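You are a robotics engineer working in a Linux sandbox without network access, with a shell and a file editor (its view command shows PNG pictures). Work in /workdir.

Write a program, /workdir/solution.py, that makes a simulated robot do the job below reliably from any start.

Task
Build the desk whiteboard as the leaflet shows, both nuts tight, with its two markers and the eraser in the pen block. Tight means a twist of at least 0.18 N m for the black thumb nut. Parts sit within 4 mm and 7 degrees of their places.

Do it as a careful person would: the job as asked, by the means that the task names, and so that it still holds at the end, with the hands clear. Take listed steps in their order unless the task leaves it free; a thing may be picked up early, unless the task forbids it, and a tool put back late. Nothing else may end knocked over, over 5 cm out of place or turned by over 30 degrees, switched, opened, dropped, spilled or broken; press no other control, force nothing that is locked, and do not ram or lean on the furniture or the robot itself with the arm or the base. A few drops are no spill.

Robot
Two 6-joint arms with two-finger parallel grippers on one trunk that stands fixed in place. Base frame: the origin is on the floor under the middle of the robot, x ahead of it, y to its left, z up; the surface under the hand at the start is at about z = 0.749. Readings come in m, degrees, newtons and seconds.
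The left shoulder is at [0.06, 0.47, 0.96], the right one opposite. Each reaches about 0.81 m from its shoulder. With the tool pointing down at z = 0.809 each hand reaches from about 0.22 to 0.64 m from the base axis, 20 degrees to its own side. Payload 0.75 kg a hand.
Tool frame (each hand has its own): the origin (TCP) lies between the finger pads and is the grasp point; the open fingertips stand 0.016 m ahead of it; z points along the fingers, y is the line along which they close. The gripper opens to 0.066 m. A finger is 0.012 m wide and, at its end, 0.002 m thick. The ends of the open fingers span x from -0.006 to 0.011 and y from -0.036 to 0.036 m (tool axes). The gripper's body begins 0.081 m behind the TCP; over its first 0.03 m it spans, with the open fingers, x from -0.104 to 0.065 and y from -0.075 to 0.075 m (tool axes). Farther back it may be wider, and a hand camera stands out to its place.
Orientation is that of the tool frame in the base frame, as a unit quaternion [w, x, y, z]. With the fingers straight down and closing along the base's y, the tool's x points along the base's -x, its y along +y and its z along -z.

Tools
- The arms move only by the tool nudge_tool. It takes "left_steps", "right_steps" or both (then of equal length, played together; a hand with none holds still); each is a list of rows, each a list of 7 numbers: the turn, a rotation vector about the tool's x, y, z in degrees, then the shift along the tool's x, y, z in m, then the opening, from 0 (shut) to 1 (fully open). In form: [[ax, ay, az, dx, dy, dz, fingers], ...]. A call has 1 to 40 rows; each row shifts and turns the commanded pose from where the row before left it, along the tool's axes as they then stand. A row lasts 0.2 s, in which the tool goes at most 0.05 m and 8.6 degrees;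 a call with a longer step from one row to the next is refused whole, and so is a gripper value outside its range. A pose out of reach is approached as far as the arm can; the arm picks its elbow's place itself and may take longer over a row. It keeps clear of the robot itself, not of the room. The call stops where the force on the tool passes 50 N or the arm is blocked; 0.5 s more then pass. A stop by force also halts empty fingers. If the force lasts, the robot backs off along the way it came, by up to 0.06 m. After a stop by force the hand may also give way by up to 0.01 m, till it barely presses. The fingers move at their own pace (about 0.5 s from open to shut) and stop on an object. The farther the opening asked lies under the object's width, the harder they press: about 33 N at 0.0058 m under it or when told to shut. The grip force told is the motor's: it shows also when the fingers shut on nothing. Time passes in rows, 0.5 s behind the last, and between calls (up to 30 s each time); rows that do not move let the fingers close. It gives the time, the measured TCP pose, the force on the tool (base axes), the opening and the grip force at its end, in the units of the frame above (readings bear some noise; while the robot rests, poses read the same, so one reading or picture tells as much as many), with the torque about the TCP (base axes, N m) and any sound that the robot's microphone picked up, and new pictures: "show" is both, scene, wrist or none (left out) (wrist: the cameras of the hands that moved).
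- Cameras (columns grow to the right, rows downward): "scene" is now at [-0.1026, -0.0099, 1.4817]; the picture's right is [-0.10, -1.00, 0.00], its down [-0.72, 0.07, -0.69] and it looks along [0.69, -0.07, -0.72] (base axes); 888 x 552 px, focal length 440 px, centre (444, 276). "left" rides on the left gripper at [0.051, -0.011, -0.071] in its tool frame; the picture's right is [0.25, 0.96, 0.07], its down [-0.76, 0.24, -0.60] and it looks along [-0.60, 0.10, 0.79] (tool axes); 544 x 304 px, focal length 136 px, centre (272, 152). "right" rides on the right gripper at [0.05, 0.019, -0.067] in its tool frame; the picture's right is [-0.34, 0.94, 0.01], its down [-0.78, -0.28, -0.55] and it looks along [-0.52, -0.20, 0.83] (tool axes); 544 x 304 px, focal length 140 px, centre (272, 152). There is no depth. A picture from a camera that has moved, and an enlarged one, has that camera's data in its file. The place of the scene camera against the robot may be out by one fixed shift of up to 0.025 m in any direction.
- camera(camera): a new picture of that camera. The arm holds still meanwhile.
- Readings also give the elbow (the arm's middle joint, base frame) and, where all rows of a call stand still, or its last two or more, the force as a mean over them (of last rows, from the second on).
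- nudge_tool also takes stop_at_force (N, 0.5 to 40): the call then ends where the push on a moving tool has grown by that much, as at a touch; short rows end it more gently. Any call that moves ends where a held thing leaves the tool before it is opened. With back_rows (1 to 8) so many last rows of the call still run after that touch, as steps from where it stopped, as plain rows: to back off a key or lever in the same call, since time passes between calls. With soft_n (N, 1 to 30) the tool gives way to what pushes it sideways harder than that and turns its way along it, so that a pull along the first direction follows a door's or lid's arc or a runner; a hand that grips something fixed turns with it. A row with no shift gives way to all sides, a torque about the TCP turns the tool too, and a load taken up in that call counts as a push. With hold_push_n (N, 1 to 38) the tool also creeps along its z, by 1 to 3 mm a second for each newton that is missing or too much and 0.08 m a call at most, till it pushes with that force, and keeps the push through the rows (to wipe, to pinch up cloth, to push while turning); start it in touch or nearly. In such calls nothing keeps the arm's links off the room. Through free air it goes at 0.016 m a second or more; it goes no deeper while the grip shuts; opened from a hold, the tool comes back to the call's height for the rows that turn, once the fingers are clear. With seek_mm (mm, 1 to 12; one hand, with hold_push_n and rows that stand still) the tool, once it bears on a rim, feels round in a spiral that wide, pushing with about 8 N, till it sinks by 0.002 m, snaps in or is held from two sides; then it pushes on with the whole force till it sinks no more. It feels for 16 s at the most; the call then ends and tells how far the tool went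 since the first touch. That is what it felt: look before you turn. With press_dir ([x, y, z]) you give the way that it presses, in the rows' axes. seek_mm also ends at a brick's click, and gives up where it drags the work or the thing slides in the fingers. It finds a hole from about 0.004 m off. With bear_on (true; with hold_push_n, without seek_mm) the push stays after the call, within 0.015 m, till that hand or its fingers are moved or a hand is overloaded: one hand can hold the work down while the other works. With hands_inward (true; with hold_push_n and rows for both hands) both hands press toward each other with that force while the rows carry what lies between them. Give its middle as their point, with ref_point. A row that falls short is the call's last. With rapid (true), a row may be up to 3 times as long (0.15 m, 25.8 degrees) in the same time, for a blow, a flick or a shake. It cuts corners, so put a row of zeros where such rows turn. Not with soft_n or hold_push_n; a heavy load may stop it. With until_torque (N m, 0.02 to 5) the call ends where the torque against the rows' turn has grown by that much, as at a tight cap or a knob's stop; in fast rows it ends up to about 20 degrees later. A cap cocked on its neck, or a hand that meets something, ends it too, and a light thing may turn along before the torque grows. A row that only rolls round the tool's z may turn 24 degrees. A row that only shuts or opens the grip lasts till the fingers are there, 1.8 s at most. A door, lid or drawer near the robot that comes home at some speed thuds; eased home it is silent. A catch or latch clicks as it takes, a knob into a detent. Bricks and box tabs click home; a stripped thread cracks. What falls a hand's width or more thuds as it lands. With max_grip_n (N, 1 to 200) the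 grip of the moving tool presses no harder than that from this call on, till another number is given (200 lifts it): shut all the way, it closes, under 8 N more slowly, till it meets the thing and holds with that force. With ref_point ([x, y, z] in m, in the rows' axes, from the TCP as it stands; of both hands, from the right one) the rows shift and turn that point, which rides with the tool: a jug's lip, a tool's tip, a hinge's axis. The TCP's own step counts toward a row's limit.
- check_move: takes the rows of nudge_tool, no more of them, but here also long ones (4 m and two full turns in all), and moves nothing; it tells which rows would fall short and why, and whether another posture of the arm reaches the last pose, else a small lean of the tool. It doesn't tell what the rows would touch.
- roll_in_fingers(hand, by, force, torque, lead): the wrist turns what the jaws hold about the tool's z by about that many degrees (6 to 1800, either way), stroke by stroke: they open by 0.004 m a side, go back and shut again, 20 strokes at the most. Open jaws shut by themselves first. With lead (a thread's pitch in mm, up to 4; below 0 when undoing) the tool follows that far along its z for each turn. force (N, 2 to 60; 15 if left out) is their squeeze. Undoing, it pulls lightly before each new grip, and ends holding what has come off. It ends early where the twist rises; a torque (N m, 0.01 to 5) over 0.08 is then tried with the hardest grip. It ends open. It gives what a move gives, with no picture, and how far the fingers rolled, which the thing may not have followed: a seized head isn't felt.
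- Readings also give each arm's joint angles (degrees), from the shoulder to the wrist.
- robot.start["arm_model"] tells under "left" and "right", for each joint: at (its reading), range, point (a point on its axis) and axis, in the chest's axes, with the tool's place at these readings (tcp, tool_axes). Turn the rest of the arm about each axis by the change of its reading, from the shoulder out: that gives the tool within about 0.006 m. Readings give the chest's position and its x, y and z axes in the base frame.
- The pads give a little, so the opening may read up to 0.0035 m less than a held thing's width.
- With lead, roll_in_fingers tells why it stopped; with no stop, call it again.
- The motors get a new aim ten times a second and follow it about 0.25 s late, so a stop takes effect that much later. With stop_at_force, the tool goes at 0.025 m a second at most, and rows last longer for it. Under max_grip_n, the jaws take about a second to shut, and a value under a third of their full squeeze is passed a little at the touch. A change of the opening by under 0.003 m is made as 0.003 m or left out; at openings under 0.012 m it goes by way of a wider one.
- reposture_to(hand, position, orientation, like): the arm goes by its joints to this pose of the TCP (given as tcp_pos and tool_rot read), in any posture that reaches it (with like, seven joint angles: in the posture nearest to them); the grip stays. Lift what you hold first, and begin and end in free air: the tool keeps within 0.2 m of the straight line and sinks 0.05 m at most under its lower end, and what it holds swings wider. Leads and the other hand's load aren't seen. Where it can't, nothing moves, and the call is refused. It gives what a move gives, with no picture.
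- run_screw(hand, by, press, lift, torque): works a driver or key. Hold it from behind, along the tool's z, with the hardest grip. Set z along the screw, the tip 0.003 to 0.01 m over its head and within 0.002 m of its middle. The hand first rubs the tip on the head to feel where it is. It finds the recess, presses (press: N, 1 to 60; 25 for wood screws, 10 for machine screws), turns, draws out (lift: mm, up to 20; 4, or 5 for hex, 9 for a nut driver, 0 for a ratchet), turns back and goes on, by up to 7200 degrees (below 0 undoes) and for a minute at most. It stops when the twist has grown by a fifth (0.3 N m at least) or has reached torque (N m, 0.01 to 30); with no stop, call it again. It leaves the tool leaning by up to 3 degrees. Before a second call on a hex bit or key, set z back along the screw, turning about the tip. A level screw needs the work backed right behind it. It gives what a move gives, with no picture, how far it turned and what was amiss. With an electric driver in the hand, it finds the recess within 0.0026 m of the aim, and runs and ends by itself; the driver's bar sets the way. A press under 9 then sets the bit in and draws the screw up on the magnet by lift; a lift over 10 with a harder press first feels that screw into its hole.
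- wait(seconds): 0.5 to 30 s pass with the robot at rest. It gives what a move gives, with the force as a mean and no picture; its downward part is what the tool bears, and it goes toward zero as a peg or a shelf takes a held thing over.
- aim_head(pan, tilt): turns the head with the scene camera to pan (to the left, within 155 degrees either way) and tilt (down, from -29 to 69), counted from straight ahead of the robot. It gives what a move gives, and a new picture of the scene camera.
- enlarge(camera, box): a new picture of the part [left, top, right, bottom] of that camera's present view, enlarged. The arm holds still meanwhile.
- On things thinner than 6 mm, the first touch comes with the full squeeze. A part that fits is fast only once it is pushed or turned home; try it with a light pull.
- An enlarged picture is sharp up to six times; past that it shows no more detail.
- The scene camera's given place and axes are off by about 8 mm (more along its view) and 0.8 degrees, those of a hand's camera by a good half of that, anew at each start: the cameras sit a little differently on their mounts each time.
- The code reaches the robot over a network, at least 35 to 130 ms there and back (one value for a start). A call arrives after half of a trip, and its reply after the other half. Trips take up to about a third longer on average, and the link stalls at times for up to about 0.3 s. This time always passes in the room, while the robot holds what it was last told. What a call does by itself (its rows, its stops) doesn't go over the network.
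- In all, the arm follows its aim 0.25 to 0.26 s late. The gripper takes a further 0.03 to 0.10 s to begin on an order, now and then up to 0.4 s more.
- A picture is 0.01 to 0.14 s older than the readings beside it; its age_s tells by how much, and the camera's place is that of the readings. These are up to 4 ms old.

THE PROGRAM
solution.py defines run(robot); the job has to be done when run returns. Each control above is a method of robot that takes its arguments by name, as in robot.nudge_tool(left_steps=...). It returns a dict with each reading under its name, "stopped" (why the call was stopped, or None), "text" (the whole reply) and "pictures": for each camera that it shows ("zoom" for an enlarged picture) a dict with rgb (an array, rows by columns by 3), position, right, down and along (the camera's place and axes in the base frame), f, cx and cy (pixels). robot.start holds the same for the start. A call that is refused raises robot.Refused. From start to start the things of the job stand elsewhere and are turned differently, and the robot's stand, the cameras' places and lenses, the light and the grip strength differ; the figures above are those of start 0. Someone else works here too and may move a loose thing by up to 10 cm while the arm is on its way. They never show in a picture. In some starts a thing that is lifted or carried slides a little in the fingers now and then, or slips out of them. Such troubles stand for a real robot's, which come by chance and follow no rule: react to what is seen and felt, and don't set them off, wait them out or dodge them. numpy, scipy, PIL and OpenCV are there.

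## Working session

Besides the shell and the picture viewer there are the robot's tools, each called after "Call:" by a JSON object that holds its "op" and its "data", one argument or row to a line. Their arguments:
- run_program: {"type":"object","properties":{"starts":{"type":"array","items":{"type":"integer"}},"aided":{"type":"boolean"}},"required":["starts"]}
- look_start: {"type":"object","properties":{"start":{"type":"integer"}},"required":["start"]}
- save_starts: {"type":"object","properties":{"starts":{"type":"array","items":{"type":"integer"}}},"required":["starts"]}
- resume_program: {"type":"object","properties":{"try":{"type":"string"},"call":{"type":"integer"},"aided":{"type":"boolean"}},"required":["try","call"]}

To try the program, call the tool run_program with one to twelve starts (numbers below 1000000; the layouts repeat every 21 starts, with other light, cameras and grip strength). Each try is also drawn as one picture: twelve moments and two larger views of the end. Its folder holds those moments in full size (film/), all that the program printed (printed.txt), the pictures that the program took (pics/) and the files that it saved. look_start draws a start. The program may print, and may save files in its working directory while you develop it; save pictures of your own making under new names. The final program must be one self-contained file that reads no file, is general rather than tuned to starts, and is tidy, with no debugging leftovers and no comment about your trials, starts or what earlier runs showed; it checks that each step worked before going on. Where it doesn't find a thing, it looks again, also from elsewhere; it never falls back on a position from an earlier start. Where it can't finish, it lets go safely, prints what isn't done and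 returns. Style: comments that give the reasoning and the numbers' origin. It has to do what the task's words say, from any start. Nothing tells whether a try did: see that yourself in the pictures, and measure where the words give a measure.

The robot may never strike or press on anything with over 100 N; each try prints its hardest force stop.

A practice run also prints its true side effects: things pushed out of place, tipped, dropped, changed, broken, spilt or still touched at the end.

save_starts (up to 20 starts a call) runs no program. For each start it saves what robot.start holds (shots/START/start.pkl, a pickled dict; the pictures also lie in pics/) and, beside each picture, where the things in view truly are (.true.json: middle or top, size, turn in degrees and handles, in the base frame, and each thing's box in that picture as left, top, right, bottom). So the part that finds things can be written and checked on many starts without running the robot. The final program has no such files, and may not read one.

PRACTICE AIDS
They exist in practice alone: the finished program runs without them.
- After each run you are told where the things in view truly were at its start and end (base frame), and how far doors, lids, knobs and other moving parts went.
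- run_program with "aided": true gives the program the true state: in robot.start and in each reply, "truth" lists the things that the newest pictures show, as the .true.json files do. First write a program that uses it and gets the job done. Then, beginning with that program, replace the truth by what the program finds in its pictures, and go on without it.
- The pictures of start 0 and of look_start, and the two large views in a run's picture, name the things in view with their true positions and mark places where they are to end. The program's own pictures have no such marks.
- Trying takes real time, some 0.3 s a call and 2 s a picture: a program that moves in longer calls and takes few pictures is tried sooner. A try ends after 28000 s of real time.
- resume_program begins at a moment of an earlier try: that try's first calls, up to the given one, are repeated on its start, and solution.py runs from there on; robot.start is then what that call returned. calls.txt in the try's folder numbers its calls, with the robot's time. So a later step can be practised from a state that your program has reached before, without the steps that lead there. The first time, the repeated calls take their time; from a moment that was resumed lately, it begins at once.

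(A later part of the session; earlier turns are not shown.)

```bash
cd /workdir && cat src/f_cell.py
```

```text
# ----------------------------------------------------------------------------
# The cell: arms, cameras and parts in one model. All that rests on the desk,
# and the scene camera too, is placed against the framing board (its frame is
# that of the foot at its place); the calibration says where that is for the arms.
# ----------------------------------------------------------------------------
class Calibration:
    """Board pose, scale and each arm's errors, from where the cameras saw themselves against the board."""

    # Per arm: the joints' zeros, the camera on its bracket and the shoulder's place.
    ARM = np.r_[np.array([1.2, 0.5, 0.4, 3, 1.5, 3]) * DEG, [4] * 3, [0.4 * DEG] * 3, [1.5] * 3]
    # Board place, yaw and scale come first; the task gives the desk's height to 1 cm.
    DOUBT = np.r_[300, 300, 10, 0.5, 0.05, ARM, ARM]
    UNMODELLED = spread(0.45, 0.13)

    def __init__(self, cell, told_eye):
        self.cell, self.told_eye, self.sights = cell, told_eye, []
        self.begin = np.r_[cell.board.T[:2, 3], 749 + BOARD, heading(cell.board.T), 0.97, np.zeros(30)]
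        self.x = self.begin.copy()
        self.solve()

    def of_arm(self, x, arm):
        part = x[5:20] if arm.side > 0 else x[20:]
        return part[:6], twisted(arm.mount, part[6:12]), shifted(arm.nominal, part[12:])

    def misses(self, x, sights):
        def in_room(T):
            return pose(x[:3], rz(x[3])) @ poses(T[..., :3, 3] * x[4], T[..., :3, :3])

        out = np.zeros((len(sights) + 1, 6))
        out[-1] = twist_between(in_room(self.unscaled(self.cell.eye.T)), self.told_eye)
        for arm in self.cell.arms:
            own = [k for k, sight in enumerate(sights) if sight[0] is arm]
            if own:
                zero, mount, base = self.of_arm(x, arm)
                seen = in_room(np.array([sights[k][2] for k in own])) @ inverse(mount)
                out[own] = twist_between(seen, forward(base, np.array([sights[k][1] for k in own]) + zero))
        return out

    def slopes(self, sights):
        here = self.misses(self.x, sights)
        steps = 1e-4 * self.DOUBT
        return here, np.stack([self.misses(self.x + step, sights) - here for step in np.diag(steps)], -1) / steps

    def unscaled(self, T):
        local = inverse(self.cell.board.T) @ T
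        return pose(local[:3, 3] / self.cell.scale, local[:3, :3])

    def sight(self, arm, cov):
        return arm, arm.read, self.unscaled(arm.camera.T), np.linalg.inv(cov + self.UNMODELLED)

    def solve(self):
        # The scene camera's told place: 8 mm and 0.8 degrees off, and shifted by up to 25 mm.
        weights = np.array([s[3] for s in self.sights] + [np.linalg.inv(spread(15, 0.8))])
        for n in range(7):
            miss, J = self.slopes(self.sights)
            # A picture that was matched wrongly must not count: weigh down what stays far off.
            size = np.einsum("ni,nij,nj->n", miss, weights, miss)
            W = weights / (1 + size / (20 * 10 ** max(0, 4 - n)))[:, None, None]
            self.cov = np.linalg.inv(np.einsum("nia,nib->ab", J, W @ J) + np.diag(self.DOUBT ** -2.0))
            self.x -= self.cov @ (np.einsum("nia,nij,nj->a", J, W, miss) + (self.x - self.begin) / self.DOUBT ** 2)
        self.cell.board.T = pose(self.x[:3], rz(self.x[3]))
        self.cell.rescale(self.x[4])
        for arm in self.cell.arms:
            arm.zero, arm.camera.local, arm.base = self.of_arm(self.x.copy(), arm)
            arm.root = arm.base
            arm.place_hand()

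    def carry(self, shift):
        """The board has been pushed: against it, all that the cameras saw before has moved by this."""
        change = self.unscaled(shift @ self.cell.board.T)
        self.sights = [(arm, q, change @ T, weight) for arm, q, T, weight in self.sights]
        self.solve()

    def doubt(self, arm):
        """Covariance of that hand's pose against the board."""
        J = self.slopes([self.sight(arm, 0)])[1][0]
        return J @ self.cov @ J.T + self.UNMODELLED


def sliding(mm, degrees):
    return spread([mm, mm, 0.02], [0.01, 0.01, degrees])


def leaning_down(most, count):
    """Random attitudes of a tool that points down to within so many degrees."""
    turns = RANDOM.uniform(-math.pi, math.pi, (2, count))
    return about(2, turns[0]) @ about(1, RANDOM.uniform(180 - most, 180, count) * DEG) @ about(2, turns[1])


def put_back(places):
    for body, local in places.items():
        body.local = local


def block_of(hulls):
    shape = Shape()
    shape.boxes = np.column_stack([hulls, np.zeros(len(hulls))])
    return shape.done()


class Cell:
    LINK_SHAPES = [block_of(hulls) for hulls in ARM_HULLS]
    DECK = Body("deck", block_of(TRUNK[:3]))

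    def __init__(self, robot):
        self.robot, self.scale = robot, 0.97
        self.arms = [Arm(robot, "left"), Arm(robot, "right")]
        self.arms[1].twin, self.arms[0].twin = self.arms
        self.board = Part("framing board", board_shape, self.scale)
        self.foot = Part("foot", foot_shape, self.scale, self.board)
        data = robot.start["pictures"]["scene"]
        self.eye = Camera("scene", data, camera_pose(data), self.board)
        self.parts, self.calibration, self.backdrop = [], None, None

    def things(self):
        return [self.foot, self.board] + [p for p in self.parts if p.found]

    def resting(self):
        return [b for b in self.things() if self.board in b.chain()]

    def landmarks(self):
        return [b for b in self.resting() if not b.sways]

    def rescale(self, scale):
        for body in self.parts + [self.eye]:
            if self.board in body.chain():
                body.local = pose(body.local[:3, 3] * scale / self.scale, body.local[:3, :3])
        for body in self.parts + [self.foot, self.board]:
            body.shape = made(body.recipe, scale)
        self.scale = scale

    def spot(self, x, y, z):
        return apply(self.board.T, self.scale * np.stack([x, y, z], -1))

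    # Seeing.

    def occluders(self):
        robot = []
        for arm in self.arms:
            *frames, tool = links(arm.root, arm.q)
            robot += [Body("link", shape, T, margin=4) for shape, T in zip(self.LINK_SHAPES, frames)]
            camera = np.r_[apply(arm.camera.local, -14 * EZ), 12, 12, 12]
            robot.append(Body("hand", block_of(np.vstack([fingers(arm.gap), PALM[:3], camera])), None, arm.hand, 0.5))
        return self.things() + robot + [self.DECK]

    def snap(self, camera, points=None, most=6.0, border=12):
        """A picture, enlarged at most so many times, that just takes in these points."""
        lens = camera.lens
        if points is not None:
            uv = np.clip(lens.project(np.reshape(points, (-1, 3)))[0], 0, lens.size)
            zoom = min(most, (lens.size / (np.ptp(uv, axis=0) + 2 * border)).min())
            if zoom > 1.15:
                half = lens.size / zoom / 2
                middle = np.clip((uv.min(0) + uv.max(0)) / 2, half, lens.size - half)
                reply = self.robot.enlarge(camera=camera.name, box=np.r_[middle - half, middle + half].tolist())
                return Picture(reply["pictures"]["zoom"], camera)
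        return Picture(self.robot.camera(camera=camera.name)["pictures"][camera.name], camera)

    def read_arms(self):
        """Read both arms anew; tells how far a hand has moved since its last reading."""
        before, reply = [arm.hand.T for arm in self.arms], self.robot.wait(seconds=0.5)
        for arm in self.arms:
            arm.note(reply)
        return max(norm((T - arm.hand.T)[:3, 3]) for T, arm in zip(before, self.arms))

    def still_pictures(self, views):
        # A joint that sticks may give way by millimetres seconds later; the pictures then don't belong together.
        for _ in range(3):
            pictures = [self.snap(*view) for view in views]
            if self.read_arms() < 0.5:
                break
            self.robot.say("    crept")  #DEV
        return pictures

    def sight(self, arm):
        """Find the hand against the things on the desk, and let the calibration learn from it."""
        doubt = 2 * self.calibration.doubt(arm) + spread(1, 0.3)
        pictures, things, others = [self.snap(arm.camera)], self.landmarks(), self.occluders()
        fit = Fit(pictures, things, others, {arm.hand: doubt}, tries=60 if doubt[0, 0] > 30 else 12, spacing=6)
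        if fit.support()[1] > 60:
            points = np.vstack([p.points for p in fit.probes])
            nearest = np.argsort(np.linalg.norm(points - arm.camera.T[:3, 3], axis=1))[:len(points) // 2]
            pictures.append(self.snap(arm.camera, np.median(points[nearest], axis=0), 1.8))
            fit = Fit(pictures, things, others, {arm.hand: spread(2, 0.5)}, tries=4, spacing=7)
            good = fit.support()[0] > 0.52
            self.robot.fitlog("sight", fit, pictures, str(twist_between(forward(arm.root, arm.q), arm.hand.T) * [1, 1, 1, 57, 57, 57]))  #DEV
            if good:
                self.calibration.sights.append(self.calibration.sight(arm, 4 * fit.cov))
                self.calibration.solve()
                return True
        arm.place_hand()
        return False

    def follow_board(self, picture):
        """The board is heavier, but loose as well. The scene camera stays put, so it tells of a shift."""
        before, others = self.eye.T, self.occluders()
        still = Fit([picture], [self.board], others, {}, tries=1, spacing=6)
        moved = Fit([picture], [self.board], others, {self.eye: doubt_about(self.eye, self.board.T, sliding(8, 1.5))}, spacing=6)
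        if moved.support()[0] > still.support()[0] + 0.06:
            self.robot.say("  BOARD MOVED", tw(self.eye.T @ inverse(before) @ self.board.T, self.board.T), still.support(), moved.support())  #DEV
            self.calibration.carry(self.eye.T @ inverse(before))
        else:
            self.eye.T = before

    def survey(self, priors, views, mishap=None):
        """Measure the bodies in priors in new pictures, and the hands that see or hold them as well.

        mishap ({body: covariance}) is a rare, bigger move; it is believed where it fits clearly better."""
        pictures, others = self.still_pictures(views), self.occluders()
        involved = {node for body in [*priors, *(p.camera for p in pictures)] for node in body.chain()}
        arms = [arm for arm in self.arms if arm.hand in involved]
        seen = [*priors, *(b for b in self.landmarks() if b not in priors)]
        priors = {**priors, **{arm.hand: arm.doubt + arm.play() for arm in arms}}
        before = {node: node.local for node in priors}
        fit = Fit(pictures, seen, others, priors, tries=10, spacing=7)
        if mishap:
            usual = {node: node.local for node in priors}
            put_back(before)
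            rare = Fit(pictures, seen, others, {**priors, **mishap}, tries=24, spacing=7)
            body = list(mishap)[0]; self.robot.say("    usual %.2f %d rare %.2f %d" % (*fit.support(body), *rare.support(body)), "merit %.1f %.1f" % (fit.merit(), rare.merit()), tw(usual[body], body.local))  #DEV
            if rare.merit() > fit.merit() + 5:
                fit = rare
            else:
                put_back(usual)
        self.robot.fitlog("survey " + self.robot.tag, Fit(pictures, self.things(), others, {}, tries=1), pictures, " ".join("%s %.2f %d" % (b.name, *fit.support(b)) for b in priors if b.shape) + "".join(" trim" + str(tw(forward(a.base, a.q), a.hand.T)) for a in arms))  #DEV
        for arm in arms:
            arm.trim()
        return fit

    # Moving.

    def obstacles(self, arm=None, without=()):
        """All that stands in an arm's way; with arm None, the other arm is left out."""
        sets = [placed(np.eye(4), TRUNK)]
        if self.board.found:
            sets += [boxes_of([b for b in self.resting() if b not in without]), placed(self.board.T, surroundings(self.scale))]
            sets += [placed(T, part.shape.hulls) for part in self.parts if part not in without for T in part.haunts]
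        else:
            sets.append(placed(np.eye(4), spans((200, 1200, -1200, 1200, 0, 1000))))      # no part stands higher
        if arm:
            other = arm.twin
            sets.append(arm_boxes(other.root, other.q, other.gap, other.load if other.load not in without else None, 4))
        return joined(sets)

    def go(self, arm, goal, margin=28.0, pace=0.85):
        """Free travel to a posture. Close to its ends the way may be as narrow as they are."""
        if arm.lost_track:
            arm.relax()
        elif arm.lag() > 14:
            arm.lost_track = True
            raise Setback(f"the {arm.name} hand is caught on something")
        arm.refresh()
        arm.root, arm.way_out = arm.base, None
        arm.place_hand()
        start, fixed = arm.planned, self.obstacles(arm)
        gap = arm.gap if arm.load else max(arm.gap, arm.opening)

        def room(q):
            return clearance(arm_boxes(arm.root, q, gap, arm.load), fixed, margin + 1)

        ends = np.array([start, goal])
        narrow = np.minimum(room(ends) - 1.5, 0.4 * margin)
        least = min(0, slack(ends).min() - 1)

        def free(a, b):
            q = a + np.linspace(0, 1, int(np.abs(b - a) @ LEVER / 22) + 2)[:, None] * (b - a)
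            away = np.linalg.norm((q[:, None] - ends) * LEVER, axis=2)
            need = np.minimum(margin, (narrow + 0.15 * away).min(1))
            return (slack(q).min() >= least and (room(q[::4]) >= need[::4]).all() and (room(q) >= need).all()
                    and own_room(q, arm.load).min() > 0)

        def exits(q):
            T = forward(arm.root, q)
            return [backward(arm.root, up(back(T, a), b), np.sign(q[4])) for a, b in ((50, 0), (0, 70), (50, 90), (30, 200))]

        while not (corners := route(start, goal, free, exits)):
            margin, narrow = 0.65 * margin, np.minimum(narrow, 0.26 * margin)
            if margin < 10:
                raise Setback(f"the {arm.name} arm has no free way")
        arm.bias = arm.bias * math.exp(-norm((goal - start) * LEVER) / 400)
        arm.travel(corners, pace * (0.7 if arm.load else 1))
        arm.way_out = forward(arm.root, goal)
        if self.calibration:
            arm.doubt = 3 * self.calibration.doubt(arm) + spread(0.5, 0.1)

    def park(self, arm):
        # Out to its side, where it hides nothing from the scene camera and leaves the desk to the other arm.
        q = np.array([12 * arm.side, -20, 100, 0, 75, 0]) * DEG
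        if arm.flip < 0:
            q[3:5] = math.copysign(150 * DEG, arm.planned[3]), -q[4]
        q[5] = np.clip(arm.planned[5], -2.5, 2.5)
        if norm((q - arm.planned) * LEVER) > 60:
            self.go(arm, q)

    def viewpoints(self, arm, targets, distances, margin, count=400):
        """Random postures from which the hand's camera looks down on one of the targets."""
        target = np.reshape(targets, (-1, 3))[RANDOM.integers(np.size(targets) // 3, size=count)]
        R = leaning_down(85, count)
        # The fingers fill the bottom of the picture, so the target is put a little over its middle.
        sight = R @ arm.mount[:3, :3] @ unit(np.array([0, -0.3, 1]))
        T = poses(target - RANDOM.uniform(*distances, (count, 1)) * sight - R @ arm.mount[:3, 3], R)
        q = np.vstack([backward(arm.base, T[sight[:, 2] < -0.6], flip) for flip in SIDES])
        q = q[ease(q) > 5]
        q = q[own_room(q) > 5]
        return q[clearance(arm_boxes(arm.base, q, OPEN, arm.load), self.obstacles(arm), margin + 1) > margin]

    def tour(self, arm):
        """Look at the board from postures that differ widely, till the arm's errors are known."""
        targets = [self.spot(x, arm.side * y, 0) for x in (-110, -50, 10) for y in (-20, 80, 180, 260)]
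        been, good = [], sum(sight[0] is arm for sight in self.calibration.sights)
        for _ in range(18):
            margin = 35 + 45 / (1 + good) ** 2
            q = self.viewpoints(arm, targets, (170, 280), margin, 900)
            way = np.abs(q - arm.planned).max(1) + 0.5 * (q[:, 4] * arm.flip < 0)
            news = np.linalg.norm((q[:, None] - np.array(been)) * [2, 2, 1.5, 0.8, 1, 0.6], axis=2).min(1) if been else 0
            been.append(q[np.argmax(np.minimum(news, 2.2) - 0.5 * way)])
            self.go(arm, been[-1], margin - 5)
            good += self.sight(arm)
            if good >= 10:
                return self.park(arm)
        raise Setback(f"the {arm.name} hand's camera does not make out the board")
```

```bash
cd /workdir && cat src/j_work.py src/k_run.py
```

```text
# ----------------------------------------------------------------------------
# The handwork.
# ----------------------------------------------------------------------------
PITCH = 1.0         # of the studs' thread; a nut is down after some six turns
EMPTY = 2.0         # fingers shut closer than this hold nothing: the thinnest parts read 5 mm
# How a part may be set down: where (x0, x1, y0, y1, z), the attitude that it is let go in, the one that it comes to
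# rest in, and the cost. From the foot's plate or the sign's holder a nut can be taken with a flatter hand than from
# the board. And it rights itself from a tilt, which spares the hand a lean that it has no room for.
ON_BOARD, ON_PLATE, ON_HOLDER = (-200, 60, -300, 300, 0), (-50, -35, -135, 135, PLATE), (-188, -188, -178, -162, 14)
SETTINGS = [(ON_BOARD, R, R, 10 * (R is not STANDING)) for R in (STANDING, LYING, LYING.T, UPSIDE_DOWN)]
NUT_SETTINGS = ([(area, STANDING, STANDING, 0) for area in (ON_BOARD, ON_PLATE, ON_HOLDER)]
                + [(ON_BOARD, ry(30 * DEG), STANDING, 3), (ON_BOARD, LYING, LYING, 25), (ON_BOARD, UPSIDE_DOWN, UPSIDE_DOWN, 25)])
TIGHT = 0.21        # N m: the 0.18 that the task asks for, and the reading's usual error on top
LIGHT = 17.0        # N: the grip that runs a nut down; it slips before the twist could do harm
FIRM = 0.3          # what the nuts are given where the pads grip well enough


def grip_doubt(arm, mm, degrees, tilt=1.4):
    """Between the fingertips a part can slide and swing, but hardly shift across them or tilt."""
    tilt = min(tilt, 0.5 * degrees)
    return doubt_about(arm.load, arm.hand.T @ pose(PAD), spread([mm, 0.6, mm], [tilt, degrees, 0.7 * tilt]))


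class Builder:
    def __init__(self, cell):
        self.cell, self.done, self.job = cell, {}, None
        self.failures = 0                       # setbacks since a part was last taken up
        self.fetches = collections.Counter()    # tries at fetching each part from behind the foot

    def log(self, arm, tag, job=None):  #DEV
        self.cell.robot.say("   ", tag, "err", tw(forward(arm.root, arm.planned), arm.hand.T), "F", np.round(arm.force), "M", arm.torque, "gap %.1f" % arm.gap, *(("h %.1f" % job.height(), "keys", ((job.keys(job.part.T) - job.keys(job.seat(job.height()))) @ self.cell.foot.T[:3, :3]).ravel()) if job else ()))  #DEV

    def holder(self, part):
        return next((arm for arm in self.cell.arms if arm.load is part), None)

    def reach_for(self, arm, T, span):
        """Bring the open fingers from their stand-off to this pose, round a part of that span."""
        def good():
            miss = twist_between(T, arm.hand.T)
            return norm(miss[:3] @ T[:3, :3] / (2.2, 1.5, 2.2)) < 1 and norm(miss[3:]) < 1.2 * DEG

        def passes():
            return abs(twist_between(T, arm.hand.T)[:3] @ T[:3, 1]) < max((arm.opening - span) / 2 - 3, 1)

        arm.follow(arm.line(back(T, 20)), 0.4)
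        self.log(arm, "near")  #DEV
        if not passes():
            arm.arrive(back(T, 20), 6 * T[:3, 2], passes, 3)
        arm.follow(arm.line(T, 6), 0.35)
        self.log(arm, "at")  #DEV
        if arm.lag() > 9:
            raise Setback(f"the {arm.name} fingers have met something")
        if not good():
            arm.arrive(T, 6 * T[:3, 2], good, 3)

    def shut_on(self, arm, width, span):
        globals().get("WIDTH", {})[arm.name] = width  #DEV
        arm.grip(0)
        self.log(arm, "shut on %.1f" % width)  #DEV
        if not max(width - 3.5, EMPTY) < arm.gap < span + 2.5:
            raise Setback(f"the {arm.name} fingers shut to {arm.gap:.1f} mm on a part of {width:.1f} mm")

    def take(self, plan):
        cell, part = self.cell, plan.part
        _, taking = plan.first_grip()
        if not taking:
            raise Setback(f"no grip on the {part.name} leads to its place")
        _, arm, q, grip, square, width, span, opening, _, run_up, lift = taking
        cell.park(arm.twin)
        arm.opening = opening
        globals().get("WIDTH", {})[arm.name] = 0  #DEV
        part.bad_grips.append(part.T @ grip)      # till it has proved good
        cell.go(arm, q)
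        self.log(arm, "pre")  #DEV
        cell.robot.tag = "take"  #DEV
        before = part.T
        fit = cell.survey({part: lying_doubt(part, 1.2)},
                          [(arm.camera, None), (arm.camera, corners(part), 3), (cell.eye, corners(part), 5)])
        cell.robot.say("    moved", tw(before, part.T), "least %.2f" % fit.least_support(part))  #DEV
        if fit.least_support(part) < 0.38:
            part.T = before
            raise Setback(f"the {part.name} is no longer where it was")
        T, lowest = part.T @ grip, corners(part)[:, 2].min()
        self.reach_for(arm, shifted(T, run_up), span)
        if run_up.any():
            arm.follow(arm.line(T, 4))
            self.log(arm, "under")  #DEV
        self.shut_on(arm, width, span)
        part.attach(arm.hand)
        arm.load, arm.way_out, self.failures = part, up(T, lift), 0
        arm.follow(arm.line(arm.way_out, 6), 0.5)
        self.log(arm, "lifted")  #DEV
        if span > width + 1:
            # The gap tells how far the part has turned square to the fingers; the pads give by about 1 mm.
            turn = twist_between(part.local, inverse(square) @ grip @ part.local)
            share = 1 if run_up.any() else np.clip((span - 1 - arm.gap) / (span - width), 0, 0.8)
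            part.local = twisted(part.local, share * turn)
            self.check_grip(arm, (3, 20, 10))
        self.check_grip(arm)
        # If it has slid in the fingers, it is not yet out of its holder.
        short = lowest + plan.job.lift - corners(part)[:, 2].min()
        if short > 10:
            arm.way_out = up(arm.way_out, min(short, 40))
            arm.follow(arm.line(arm.way_out, 6))
            self.check_grip(arm)
        part.bad_grips, part.mirages = [], []

    def measure_load(self, arm, doubt, views, mates=()):
        """See how a part sits in the fingers; it may have slid."""
        part = arm.load
        before = part.local  #DEV
        for mm, degrees in ((5, 7), (14, 12)):
            fit = self.cell.survey({part: grip_doubt(arm, *doubt), **dict(mates)}, views, {part: grip_doubt(arm, mm, degrees)})
            self.cell.robot.say("    slid", tw(pose(PAD), part.local @ inverse(before) @ pose(PAD)), "least %.2f" % fit.least_support(part))  #DEV
            if arm.gap < EMPTY:
                raise Setback(f"the {part.name} has slipped out of the fingers")
            if any(fit.least_support(mate) < 0.27 for mate in mates):
                raise Setback(f"what takes the {part.name} has moved")
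            if fit.least_support(part) > 0.38:
                return
        raise Setback(f"the {part.name} is not to be made out in the fingers")

    def check_grip(self, arm, doubt=(0.6, 3)):
        self.cell.robot.tag = "held"  #DEV
        self.measure_load(arm, doubt, [(arm.camera, corners(arm.load), 3), (self.cell.eye, corners(arm.load), 5)])

    def hand_over(self, plan, giver, grip, width, postures):
        cell, part, taker = self.cell, giver.load, giver.twin
        cell.robot.say("  hand over", grip[:3, 3], "z", grip[:3, 2], "y", grip[:3, 1], np.rint(np.array(postures) / DEG).tolist())  #DEV
        cell.go(giver, postures[0])
        taker.opening = min(width + ROOMY, OPEN)
        globals().get("WIDTH", {})[taker.name] = 0  #DEV
        self.check_grip(giver)
        cell.go(taker, backward(taker.base, part.T @ plan.stand_off(grip, width), np.sign(postures[1][4])))
        self.log(taker, "pre")  #DEV
        cell.robot.tag = "over"  #DEV
        self.measure_load(giver, (1, 1), [(camera, corners(part), 4) for camera in (taker.camera, giver.camera, cell.eye)])
        self.reach_for(taker, part.T @ grip, width)
        self.shut_on(taker, width, width)
        giver.note(cell.robot.wait(seconds=0.5))
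        taker.load = part
        self.let_go(plan, giver, taker.hand, ROOMY)
        cell.park(giver)
        self.check_grip(taker)

    def aim_at_seat(self, job, arm, mm, degrees):
        cell, part = self.cell, job.part
        spots = np.stack([job.keys(part.T), job.keys(job.seat(job.depth))], 1)
        spots = [spots] if np.ptp(spots, axis=0).max() < 100 else spots
        views = [(arm.camera, None)] + [(camera, around(s, 22), 6) for s in spots for camera in (arm.camera, cell.eye)
                                        if camera.lens.shows(s).any()]
        mates = [m.T for m in job.mates]  #DEV
        self.measure_load(arm, (mm, degrees), views, job.loose_mates())
        self.follow_posts()
        cell.robot.say("    mates", *[tw(T, m.T) for T, m in zip(mates, job.mates) if m in cell.parts])  #DEV

    def follow_posts(self):
        for job in self.done.values():
            if isinstance(job, SlatJob):
                job.part.T = job.seat(0)
            elif isinstance(job, PostJob):
                job.part.T = pose(job.seat(0)[:3, 3], job.part.T[:3, :3])

    def enter(self, job, arm, tool, height, side):
        """Bring the part from over its place into its mates, down to that height; tells whether it went in."""
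        way = job.entry(height, side)
        over = tool(way[0][0] + 7, way[0][1])
        arm.follow(arm.line(up(over, 8)) + arm.line(over, 5, up(over, 8)), 0.4)
        self.log(arm, "near", job)  #DEV
        self.cell.robot.tag = "near"  #DEV
        self.aim_at_seat(job, arm, 0.6, 0.6)
        arm.arrive(tool(*way[0]), -7 * EZ, lambda: job.sideways(way[0][1]) < 1)
        self.log(arm, "entry", job)  #DEV
        arm.follow([arm.posture(tool(*row)) for row in way[1:]])
        self.log(arm, "to %.0f" % height, job)  #DEV
        for radius in (0, 2, 3, 4.5):
            if radius:
                # Pressed hard on an edge it would not slide, so the push is eased meanwhile.
                self.wiggle(job, arm, tool(max(height, job.height() - 4)), radius)
                arm.follow(arm.line(tool(height), 4))
            # That the hand has come down proves nothing yet: the part may have given way in the fingers.
            if job.height() < height + 4.5:
                self.cell.robot.tag = "inside"  #DEV
                self.aim_at_seat(job, arm, 1.0, 1.5)
                self.log(arm, "inside?", job)  #DEV
                if job.height() < height + 3.5:
                    return job.sideways() < 4
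        return False

    def slide(self, job, arm, tool, height, low, pitch):
        """Go on down from that height to low; tells whether the part got there."""
        def behind():
            return arm.hand.T[2, 3] - forward(arm.root, arm.planned)[2, 3]

        while height > low:
            heights = np.linspace(height, max(low, height - 20), 6)
            height = heights[-1]
            arm.squeeze = WEAK if pitch and height < low + 60 else FULL
            arm.follow([arm.posture(tool(h)) for h in heights[1:]])
            self.log(arm, "to %.0f" % height, job)  #DEV
            for radius in (2, 3, 4):
                if behind() > 3.5:
                    self.wiggle(job, arm, tool(height + max(0, behind() - 6)), radius)
                    arm.follow(arm.line(tool(height), 4))
            if behind() > 5 and height > low + 12:
                return False
        return not self.wedged(job)

    def wedged(self, job):
        """Whether a slat's end has run down beside its groove. That prises the posts' tops over 10 mm apart."""
        if type(job) not in (SlatJob, PanelJob):
            return False
        self.cell.robot.tag = "splay"  #DEV
        self.cell.survey(job.loose_mates(), [(self.cell.eye, around(np.vstack([corners(post) for post in job.mates]), 15))],
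                         {post: spread(0.3, [2.5, 0.8, 1]) for post in job.mates})
        self.cell.robot.say("    splay %.1f" % job.splay())  #DEV
        return job.splay() > 8.5

    def lower(self, job, arm, low, pitch):
        """Bring the part from over its place down to low over its seat."""
        def tool(height, step=np.eye(4)):
            return job.guide(height, low, pitch) @ step @ inverse(job.part.local)

        height = max(low, job.depth - 10)
        for side in (1, -1, 1):
            try:
                if self.enter(job, arm, tool, height, side) and self.slide(job, arm, tool, height, low, pitch):
                    break
            except Stopped:
                if arm.gap < EMPTY:
                    raise
                arm.relax()
            arm.follow([arm.posture(tool(h)) for h in np.arange(min(job.height(), job.depth), job.depth + 16, 5)])
            arm.grip(0)
            follow_foot(self.cell)
            self.aim_at_seat(job, arm, 1.5, 2.5)
        else:
            raise Setback(f"the {job.part.name} does not go in")
        if low == 0 and not pitch:
            # Pressing from a leaning hand also pushes the foot along, so it is done only as far as needed.
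            arm.follow(arm.line(tool(-2.5), 4))
            if job.height() > 1.3:
                arm.follow(arm.line(tool(-job.PRESS), 4))
            self.log(arm, "pressed", job)  #DEV

    def wiggle(self, job, arm, T, radius):
        """Circle about a pose. A part that hangs on an edge of its lead-in then passes over its hole."""
        swell = np.minimum(1, 3 * np.sin(np.linspace(0, math.pi, 18)[1:]))
        axes = radius * self.cell.foot.T[:3, :3] * job.WIGGLE
        arm.follow([arm.posture(shifted(T, s * axes @ rz(0.8 * k) @ EX)) for k, s in enumerate(swell)])
        self.log(arm, "wiggle", job)  #DEV

    def insert(self, plan, arm, end):
        self.lower(plan.job, arm, *end)
        self.let_go(plan, arm, plan.job.bearer(), SNUG)
        self.cell.park(arm)

    def sits(self, job, height=0.0):
        """Whether the scene camera shows the part down to that height. If not, it hangs higher or is lost."""
        def down():
            # The task allows 4 mm.
            return any(-job.THREAD - 3.5 < seen < height + 3.5 for seen in (job.height(), job.apparent_height()))

        cell, part, mates = self.cell, job.part, job.loose_mates()
        follow_foot(cell)
        cell.robot.tag = "seated"  #DEV
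        part.T = job.seat(height)
        views = [(cell.eye, around(corners(part), 30))] + [(cell.eye, corners(mate)) for mate in mates]
        shows = evident(cell, part, cell.survey({part: spread([0.7, 0.7, 2], [0.7, 0.7, 0.4]), **mates}, views))
        cell.robot.say("  seated", tw(job.seat(height), part.T), "h %.1f" % job.height(), "sup 0 least %.2f" % shows)  #DEV
        if not (shows and down()):
            way = [job.seat(h) for h in np.arange(-job.THREAD, job.depth + 8, 4)]
            picture = cell.snap(cell.eye, around(np.vstack([apply(T, part.shape.corners) for T in way]), 20))
            shares = [colour_share(cell, part, T, picture) for T in way]
            way = [T for T, share in zip(way, shares) if share >= 0.8 * max(shares)]
            _, fit = best_pose(part, way, [picture], cell.occluders(), lambda _: spread([0.7, 0.7, 1.5], [2, 0.7, 0.4]))
< truncated lines 279-366 >
... part.local = part.local @ inverse(plan.grips.turns[k])
            cell.park(arm.twin)
            cell.go(arm, q[k])
            cell.robot.tag = "hover"  #DEV
            before = back(inverse(part.local), 100)
            self.aim_at_seat(plan.job, arm, 1.5, 2.5)
            # If it has slid on the way, the gripper's body may have no room any more, even with its margin used up.
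            slid = norm((back(inverse(part.local), 100) - before)[:3, 3]) > 4
            cost, _, ends = plan.rate_building(arm, inverse(part.local)[None], arm.gap, -2)
            if not slid or cost[0] < np.inf:
                return self.insert(plan, arm, ends[0] if slid else end[k])
        raise Setback(f"the {part.name} can't be put in as it is held")

    def free_spots(self, part, area, R):
        """A few poses (board's frame, nominal sizes) at which the part rests in that area with room about it."""
        cell, (x0, x1, y0, y1, z) = self.cell, area
        xyz = RANDOM.uniform((x0, y0, z), (x1, y1, z), (1500, 3)) - EZ * (part.shape.corners @ R[2]).min() / cell.scale
        places = poses(xyz, about(2, RANDOM.uniform(-math.pi, math.pi, len(xyz))) @ R)
        T = cell.board.T @ poses(cell.scale * xyz, places[:, :3, :3])
        middles, axes, halves = cell.obstacles(without=[part])
        higher = middles[:, 2] + (np.abs(axes[:, 2]) * halves).sum(1) > cell.spot(0, 0, z + 1)[2]
        room = clearance(placed(T, part.shape.hulls), (middles[higher], axes[higher], halves[higher]), 40)
        # Both arms reach best straight ahead of the robot, at about 0.4 m.
        dislike = np.where(room > 8, 4000 / np.maximum(room, 1) + np.linalg.norm(T[:, :2, 3] - (400, 0), axis=1), np.inf)
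        for _ in range(6):
            k = np.argmin(dislike)
            if dislike[k] < np.inf:
                yield places[k]
            dislike += 100 * (np.linalg.norm(xyz - xyz[k], axis=1) < 50)

    def set_aside(self, part, later=None):
        """Set a part down on a free spot, if possible one from which the plan later is easy."""
        cell, arm, before = self.cell, self.holder(part), part.local
        best = np.inf, None, None
        for area, R, rest, dislike in NUT_SETTINGS if part.recipe is nut_shape else SETTINGS:
            for place in self.free_spots(part, area, R):
                if best[0] < 16:
                    break
                plan = Plan(cell, RestJob(cell, part, [cell.board], place))
                cost = plan.outlook(arm)
                cell.robot.say("    spot", place[:3, 3], "%.1f" % cost)  #DEV
                T = up(plan.job.seat(0) @ pose(R=R.T @ rest), (part.shape.corners @ R[2]).min() - (part.shape.corners @ rest[2]).min())
                if later and cost < np.inf:
                    part.T = T
                    cost, part.local = cost + min(later.outlook(), 50), before
                best = min(best, (cost + dislike, plan, T), key=lambda option: option[0])
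        cost, plan, T = best
        cell.robot.say("  aside", part.name, "%.1f" % cost, plan and plan.job.place[:3, 2:].T.ravel())  #DEV
        if plan:
            self.bring(plan)
            part.T, part.sways = T, True
        return bool(plan)

    def unload(self, arm):
        """Set a part down by feel, when it is not known how it sits in the fingers."""
        cell, part = self.cell, arm.load
        spots = [cell.spot(*apply(place, part.shape.middle)[:2], 35) for place in self.free_spots(part, ON_BOARD, LYING)]
        spots.append(cell.spot(-140, 0, 60))
        low = poses(np.repeat(spots, 40, 0), leaning_down(25, 40 * len(spots)))
        reach = norm(part.shape.high - part.shape.low)
        cost, q = rate(arm, np.stack([up(low, reach), up(low, reach / 2), low], 1), OPEN, cell.obstacles())
        if cost.min() == np.inf:
            raise Setback(f"there is no room to set the {part.name} down")
        cell.park(arm.twin)
        cell.go(arm, q[cost.argmin()])
        for height in np.linspace(reach, 0, 2 + int(reach / 12)):
            if arm.lag() < 6:
                arm.follow(arm.line(up(low[cost.argmin()], height), 5))
        self.log(arm, "unload")  #DEV
        self.lose_load(arm)
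        arm.relax()
        arm.grip(OPEN)
        self.withdraw(arm)

    def shove(self, plan):
        """Push a lying part with the shut fingertips, if that promises a better grip on it."""
        cell, part, before, options = self.cell, plan.part, plan.part.T, []
        hull, R, run_up = core(part), leaning_down(60, 1500)[:, None], RANDOM.uniform(12, 30, (1500, 1))
        middle, half = apply(before, hull[:3]), before[:3, hull[3:].argmax()] * hull[3:].max()
        ahead = np.array([0, 0, 20, 10]) - run_up * (0.7, 1, 0, 0)
        for end, side in itertools.product((1, 0, -1), SIDES):
            push = side * unit(np.cross(EZ, half))
            touch = middle + 0.8 * end * half - push * (np.abs(push @ before[:3, :3]) @ hull[3:])
            way = poses(touch + ahead[..., None] * push + np.outer((45, 4, 4, 45), EZ) - R @ PAD, R.repeat(4, 1))
            clear = clearance(hand_boxes(way[:, 1], 0), boxes_of([part])) > 3
            # A rod that is pushed near one end turns about a point a little past its middle.
            move = turned_about(np.eye(4), middle - 0.4 * end * half, rz(side * end * 28 / (1.2 * norm(half))))
            part.T = after = (move if end else pose(25 * push)) @ before
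            # The desk ends about where the robot's deck begins.
            later, part.T = plan.outlook() if corners(part)[:, 0].min() > 215 else np.inf, before
            # Where one push is not enough, it has to lead towards the open stretch before the foot.
            astray = push @ unit(middle - cell.spot(-140, 0, 0))
            later = (min(later, 50) if astray < -0.3 else later) + 3 * astray
            later += 30 * (clearance(placed(up(after, 2), part.shape.hulls), plan.fixed)[0] < -1)
            for arm in cell.arms:
                cost, q = rate(arm, way, 0, plan.fixed)
                cost = np.where(clear, 0.3 * cost + later, np.inf)
                options.append((cost.min(), arm, q[cost.argmin()], way[cost.argmin()], after))
        cost, arm, q, way, after = min(options, key=lambda option: option[0])
        if not cost < plan.outlook():
            return False
        cell.robot.say("  shove", [round(o[0], 1) for o in options], way[2, :3, 3] - way[1, :3, 3], way[0, :3, 2])  #DEV
        cell.park(arm.twin)
        cell.go(arm, q)
        cell.survey({}, [(arm.camera, None)])
        globals().get("WIDTH", {})[arm.name] = 0  #DEV
        arm.grip(3)
        for T in way[1:]:
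            arm.follow(arm.line(T, 5))
            self.log(arm, "shoving")  #DEV
        part.T, part.sways = after, True
        cell.park(arm)
        return True

    def fetch(self, name):
        """The plan for a step, with the loose part that is the easiest to have for it."""
        cell = self.cell
        kind, Kind, mates, place = STEPS[name]
        mates = [self.done[mate].part for mate in mates] or [cell.foot]
        parts = [p for p in cell.parts if p.name == kind and p.parent is cell.board]
        if self.job:
            parts = [self.job.part]
        if not any(p.found for p in parts):
            seek(cell, parts[0], 10)
        plans = [Plan(cell, Kind(cell, p, mates, place)) for p in parts if p.found]
        if not plans:
            raise Setback(f"the {kind} is not to be found")
        plan = min(plans, key=Plan.outlook) if len(plans) > 1 else plans[0]
        inspect(cell, plan.part)
        return plan

    def build_in(self, plan):
        self.job, job, part = plan.job, plan.job, plan.part
        if job.sideways() < 4:
            # An earlier try has left it on its way in, or in its place after all.
            if job.height() < 3:
                return part.attach(job.bearer())
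            job.lift += max(job.depth - job.height(), 0)
        # A nut is too small for two hands at once: it changes hands by way of the board. Other parts do so in need.
        most = 14 if part.recipe is nut_shape else 40
        for _ in range(3):
            extent = np.ptp(corners(part), axis=0)
            awkward = extent[2] < extent.max() / 2 and all(taking.cost > 11 for taking in plan.takings())
            if not (awkward and self.shove(plan) or plan.first_grip()[0] > most and self.set_aside(part, plan)):
                break
            inspect(self.cell, part)
            most += 8
        return self.bring(plan)

    def settled(self, job):
        """Whether the part is in its place. If it isn't, it counts among the loose ones again."""
        job.part.found = job.part.sways = True
        job.part.attach(job.bearer())
        if not self.sits(job):
            job.part.attach(self.cell.board)
        return job.part.parent is not self.cell.board

    def step(self, name):
        """One try at a step of the leaflet, from where the last try has left it."""
        cell, job = self.cell, self.job
        for arm in cell.arms:
            cell.park(arm)
        if job and not job.part.found and job.sideways() < 25:
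            self.settled(job)       # lost on its way in, it may have fallen into its place
        look_again(cell)
        if job is None or job.part.parent is cell.board:
            self.build_in(self.fetch(name))
        elif self.holder(job.part):
            self.bring(Plan(cell, job))
        job = self.job
        if not self.settled(job):
            raise Setback(f"the {job.part.name} is not in its place")
        if isinstance(job, NutJob):
            self.tighten(job)
        job.part.sways = not isinstance(job, BlockJob)
        self.done[name], self.job = job, None

    def barred(self, part):
        """Whether the finished frame would hide the part, or leave no way to take it up."""
        cell, (x, y, _) = self.cell, apply(inverse(self.cell.foot.T), part.middle)
        if x < FRAME_X or abs(y) < 175:
            return x > FRAME_X
        plan = Plan(cell, RestJob(cell, part, [cell.board], np.eye(4)))
        gone = [part] + [p for p in cell.parts if p.name in ("post", "rail", "cork", "panel")]
        frame = placed(cell.foot.T, cell.scale * spans((FRAME_X - 13, FRAME_X + 13, -136, 136, 0, POST_TOP + 40)))
        plan.fixed = joined([cell.obstacles(without=gone), frame])
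        return not plan.takings()

    def clear_the_back(self):
        """Fetch what lies behind the foot, while the way to it is still open."""
        for part in self.cell.parts:
            if self.holder(part):
                self.set_aside(part)
            # What can't be fetched in three tries may still be had later, with fewer parts in the way.
            elif part.found and self.fetches[part] < 3 and self.barred(part):
                self.fetches[part] += 1
                inspect(self.cell, part)
                self.set_aside(part)

    def lose_load(self, arm):
        if arm.load.parent is arm.hand:
            arm.load.attach(self.cell.board)
            arm.load.found = False
        arm.load = None

    def withdraw(self, arm):
        """Take the hand along its way out, if it has one; tells whether it came free."""
        way_out, arm.way_out = arm.way_out, None
        try:
            if way_out is not None:
                arm.follow(arm.line(way_out))
            if arm.lag() < 10:
                return True
        except Stopped:
            pass
        arm.relax()
        return False

    def recover(self):
        """After a setback: get the hands into free air. A hand keeps its part, unless that is stuck fast."""
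        cell = self.cell
        cell.read_arms()
        for arm in cell.arms:
            if arm.load and (arm.gap < EMPTY or arm.load.parent is not arm.hand):
                self.lose_load(arm)
        for arm in sorted(cell.arms, key=lambda arm: bool(arm.load)):
            if arm.lost_track or arm.lag() > 10:
                arm.relax()
            if arm.load and (self.withdraw(arm) or clearance(boxes_of([arm.load]), boxes_of(cell.resting()))[0] > 0):
                arm.grip(0)
                continue
            if arm.load:
                self.lose_load(arm)
                arm.way_out = back(arm.hand.T)
            if arm.gap > arm.opening + 0.5:
                arm.grip(arm.gap + SNUG)
            self.withdraw(arm)
            cell.park(arm)

    def change_grip(self):
        """What has failed twice since it was taken up is set down, to be taken anew."""
        self.failures += 1
        for arm in self.cell.arms:
            if arm.load and self.failures > 1 and not (self.failures < 4 and self.set_aside(arm.load)):
                self.unload(arm)

    def persist(self, action, tries=10):
        troubles = (Setback, self.cell.robot.Refused)
        for n in range(tries):
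            try:
                if n:
                    self.recover()
                    self.change_grip()
                return action()
            except troubles as trouble:
                print("Setback:", trouble)
                self.cell.robot.say("SETBACK", trouble, " < ".join("%s:%d" % (f.name, f.lineno) for f in traceback.extract_tb(trouble.__traceback__)[::-1]))  #DEV
                if n == tries - 1:
                    raise


def get_bearings(cell):
    """Clear the view, find the board and the parts, and learn how the arms' readings are off."""
    if not cell.board.found:
        for arm in cell.arms:
            arm.relax()
            arm.follow(arm.line(up(arm.hand.T, max(1080 - arm.hand.T[2, 3], 0)), 25))
        for arm in cell.arms:
            cell.park(arm)
        # Straight ahead the whole desk is in view; a second try looks from a little aside.
        reply = cell.robot.aim_head(pan=RANDOM.uniform(-4, 4), tilt=45)
        cell.eye.T = told = camera_pose(reply["pictures"]["scene"])
        first_look(cell)
        cell.calibration = Calibration(cell, told)
    for arm in cell.arms:
        cell.tour(arm)
    for part in cell.parts:
        if not part.found:
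            seek(cell, part, 4)


def run(robot):
    cell = Cell(robot)
    builder = Builder(cell)
    try:
        builder.persist(lambda: get_bearings(cell), 3)
        robot.checkpoint(builder, "cal")  #DEV
        builder.persist(builder.clear_the_back)
        for name in STEPS:
            robot.say("=====", name)  #DEV
            builder.persist(lambda: builder.step(name))
            robot.checkpoint(builder, name)  #DEV
        print("The whiteboard is built.")
    except (Setback, robot.Refused) as trouble:
        print(f"Giving up, as {trouble}. Not done:", ", ".join(name for name in STEPS if name not in builder.done))
        try:
            builder.recover()
            for arm in cell.arms:
                if arm.load and not builder.set_aside(arm.load):
                    print(f"There is no safe place to let go of the {arm.load.name}.")
        except (Setback, robot.Refused) as trouble:
            print("The hands could not be cleared, as", trouble)
```

```bash
cd /workdir && sed -n 278,368p src/j_work.py
```

```text
            _, fit = best_pose(part, way, [picture], cell.occluders(), lambda _: spread([0.7, 0.7, 1.5], [2, 0.7, 0.4]))
            shows = evident(cell, part, fit)
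            cell.robot.fitlog("hanging", fit, [picture]); cell.robot.say("  seated", tw(job.seat(height), part.T), "h %.1f" % job.height(), "sup 0 least %.2f" % shows)  #DEV
        self.follow_posts()
        if not shows:
            part.lose()
        return shows and down() and not self.wedged(job)

    def let_go(self, plan, arm, bearer, wider):
        part, grip = arm.load, inverse(arm.load.local)
        away = inverse(grip) @ plan.stand_off(grip, arm.gap)
        part.attach(bearer)
        arm.load = None
        # Ease off first, or the hand would spring on as the fingers open.
        if arm.lag() > 3:
            arm.follow(arm.line(arm.hand.T))
        arm.way_out = forward(arm.root, arm.planned) @ away
        arm.grip(arm.gap + wider)
        self.log(arm, "open")  #DEV
        arm.follow(arm.line(arm.way_out, 10))

    def tighten(self, job):
        """Turn a nut down, stroke by stroke.

        The grip is a slip clutch, good for 0.01 to 0.02 N m per newton; it is raised till the twist is enough."""
        def stroke(steps, opening):
            way = job.seat(height) @ swing[:steps + 1]
            arm.squeeze, arm.way_out = squeeze, None
            arm.follow(gently(arm.posture(way)), opening=opening)
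            torque, arm.squeeze, arm.way_out = arm.torque[2], FULL, back(way[-1])
            self.log(arm, "turns %d sq %.0f h %.1f twist %.3f" % (steps, squeeze, height, torque - idle.get(steps, torque)))  #DEV
            if arm.gap < 22 * cell.scale or arm.lag() > 14:
                raise Setback("the fingers are off the nut")
            arm.follow(gently(arm.posture(way[::-1])), 0.2, wide)
            arm.way_out = back(way[0])
            return torque

        cell, nut, wide = self.cell, job.part, 26 * self.cell.scale + ROOMY
        measured, nut.T = nut.T, job.seat(-job.THREAD)
        arm, swing, q = best_swing(cell, nut, wide)
        cell.robot.say("  swing", arm.name, 8 * len(swing) - 8, "lean %.0f" % (math.acos(min(1, -swing[0][2, 2])) / DEG), np.rint(q / DEG))  #DEV
        nut.T, arm.opening = measured, wide
        cell.go(arm, q)
        idle, twists, squeeze, height, turns = {}, [0.0], LIGHT, 0.0, 0.0
            if n % 6 == 0:
                arm.refresh()
                follow_foot(cell)
                cell.robot.tag = "nut"  #DEV
                views = [(arm.camera, None)] + [(camera, around(nut.middle, 35)) for camera in (arm.camera, cell.eye)]
                if cell.survey({nut: spread([0.3, 0.3, 2], 0.5), **job.loose_mates()}, views).support(nut)[0] < 0.38:
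                    raise Setback("the nut is not where it was")
                height = job.height()
                arm.follow(arm.line(job.seat(height) @ swing[0]), 0.4)
            # Slipping fingers work the nut out sideways, so once it is down the strokes are short.
            down = twists[-1] > 0.1 or turns > job.THREAD / PITCH + 3
            steps = min(4, len(swing) - 1) if down else len(swing) - 1
            if steps not in idle:
                idle[steps] = stroke(steps, wide)       # open fingers show how much of the torque is the joints' friction
            squeeze = squeeze * (1.25 if twists[-1] < FIRM else 1) if down else LIGHT
            twists.append(stroke(steps, 0.0) - idle[steps])
            turn = steps * SWING_STEP / 360
            turns, height = turns + turn, max(height - PITCH * turn, -job.THREAD)
            nut.T = job.seat(height)
            # The gripper gives out at about 33 N, so past 60 there have been three strokes with all its force.
            if min(twists[-2:]) > FIRM or squeeze > 60:
                break
        arm.follow(arm.line(arm.way_out))
        cell.park(arm)
        if sorted(twists[-4:])[-2] < TIGHT or not self.sits(job, -job.THREAD):
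            raise Setback("the nut does not come tight")

    def bring(self, plan):
        cell, part = self.cell, plan.part
        if not self.holder(part):
            self.take(plan)
        for _ in range(7):
            arm = self.holder(part)
            cost, q, end = plan.rate_building(arm, plan.grips.turns @ inverse(part.local), arm.gap)
            k = np.argmin(cost + 0.3 * np.abs(q - arm.planned).max(1))
            cell.robot.say("  build", arm.name, "%.1f" % cost[k], "end", end[k], np.rint(q[k] / DEG))  #DEV
            if not cost[k] < plan.building[arm.twin].min() + 9:
                onward = plan.onward(arm, inverse(part.local), arm.gap, True)
                if onward[0] < cost[k] + 3:
                    self.hand_over(plan, arm, *onward[1:])
                    continue
                if cost[k] == np.inf:
                    break
            part.local = part.local @ inverse(plan.grips.turns[k])
            cell.park(arm.twin)
            cell.go(arm, q[k])
```

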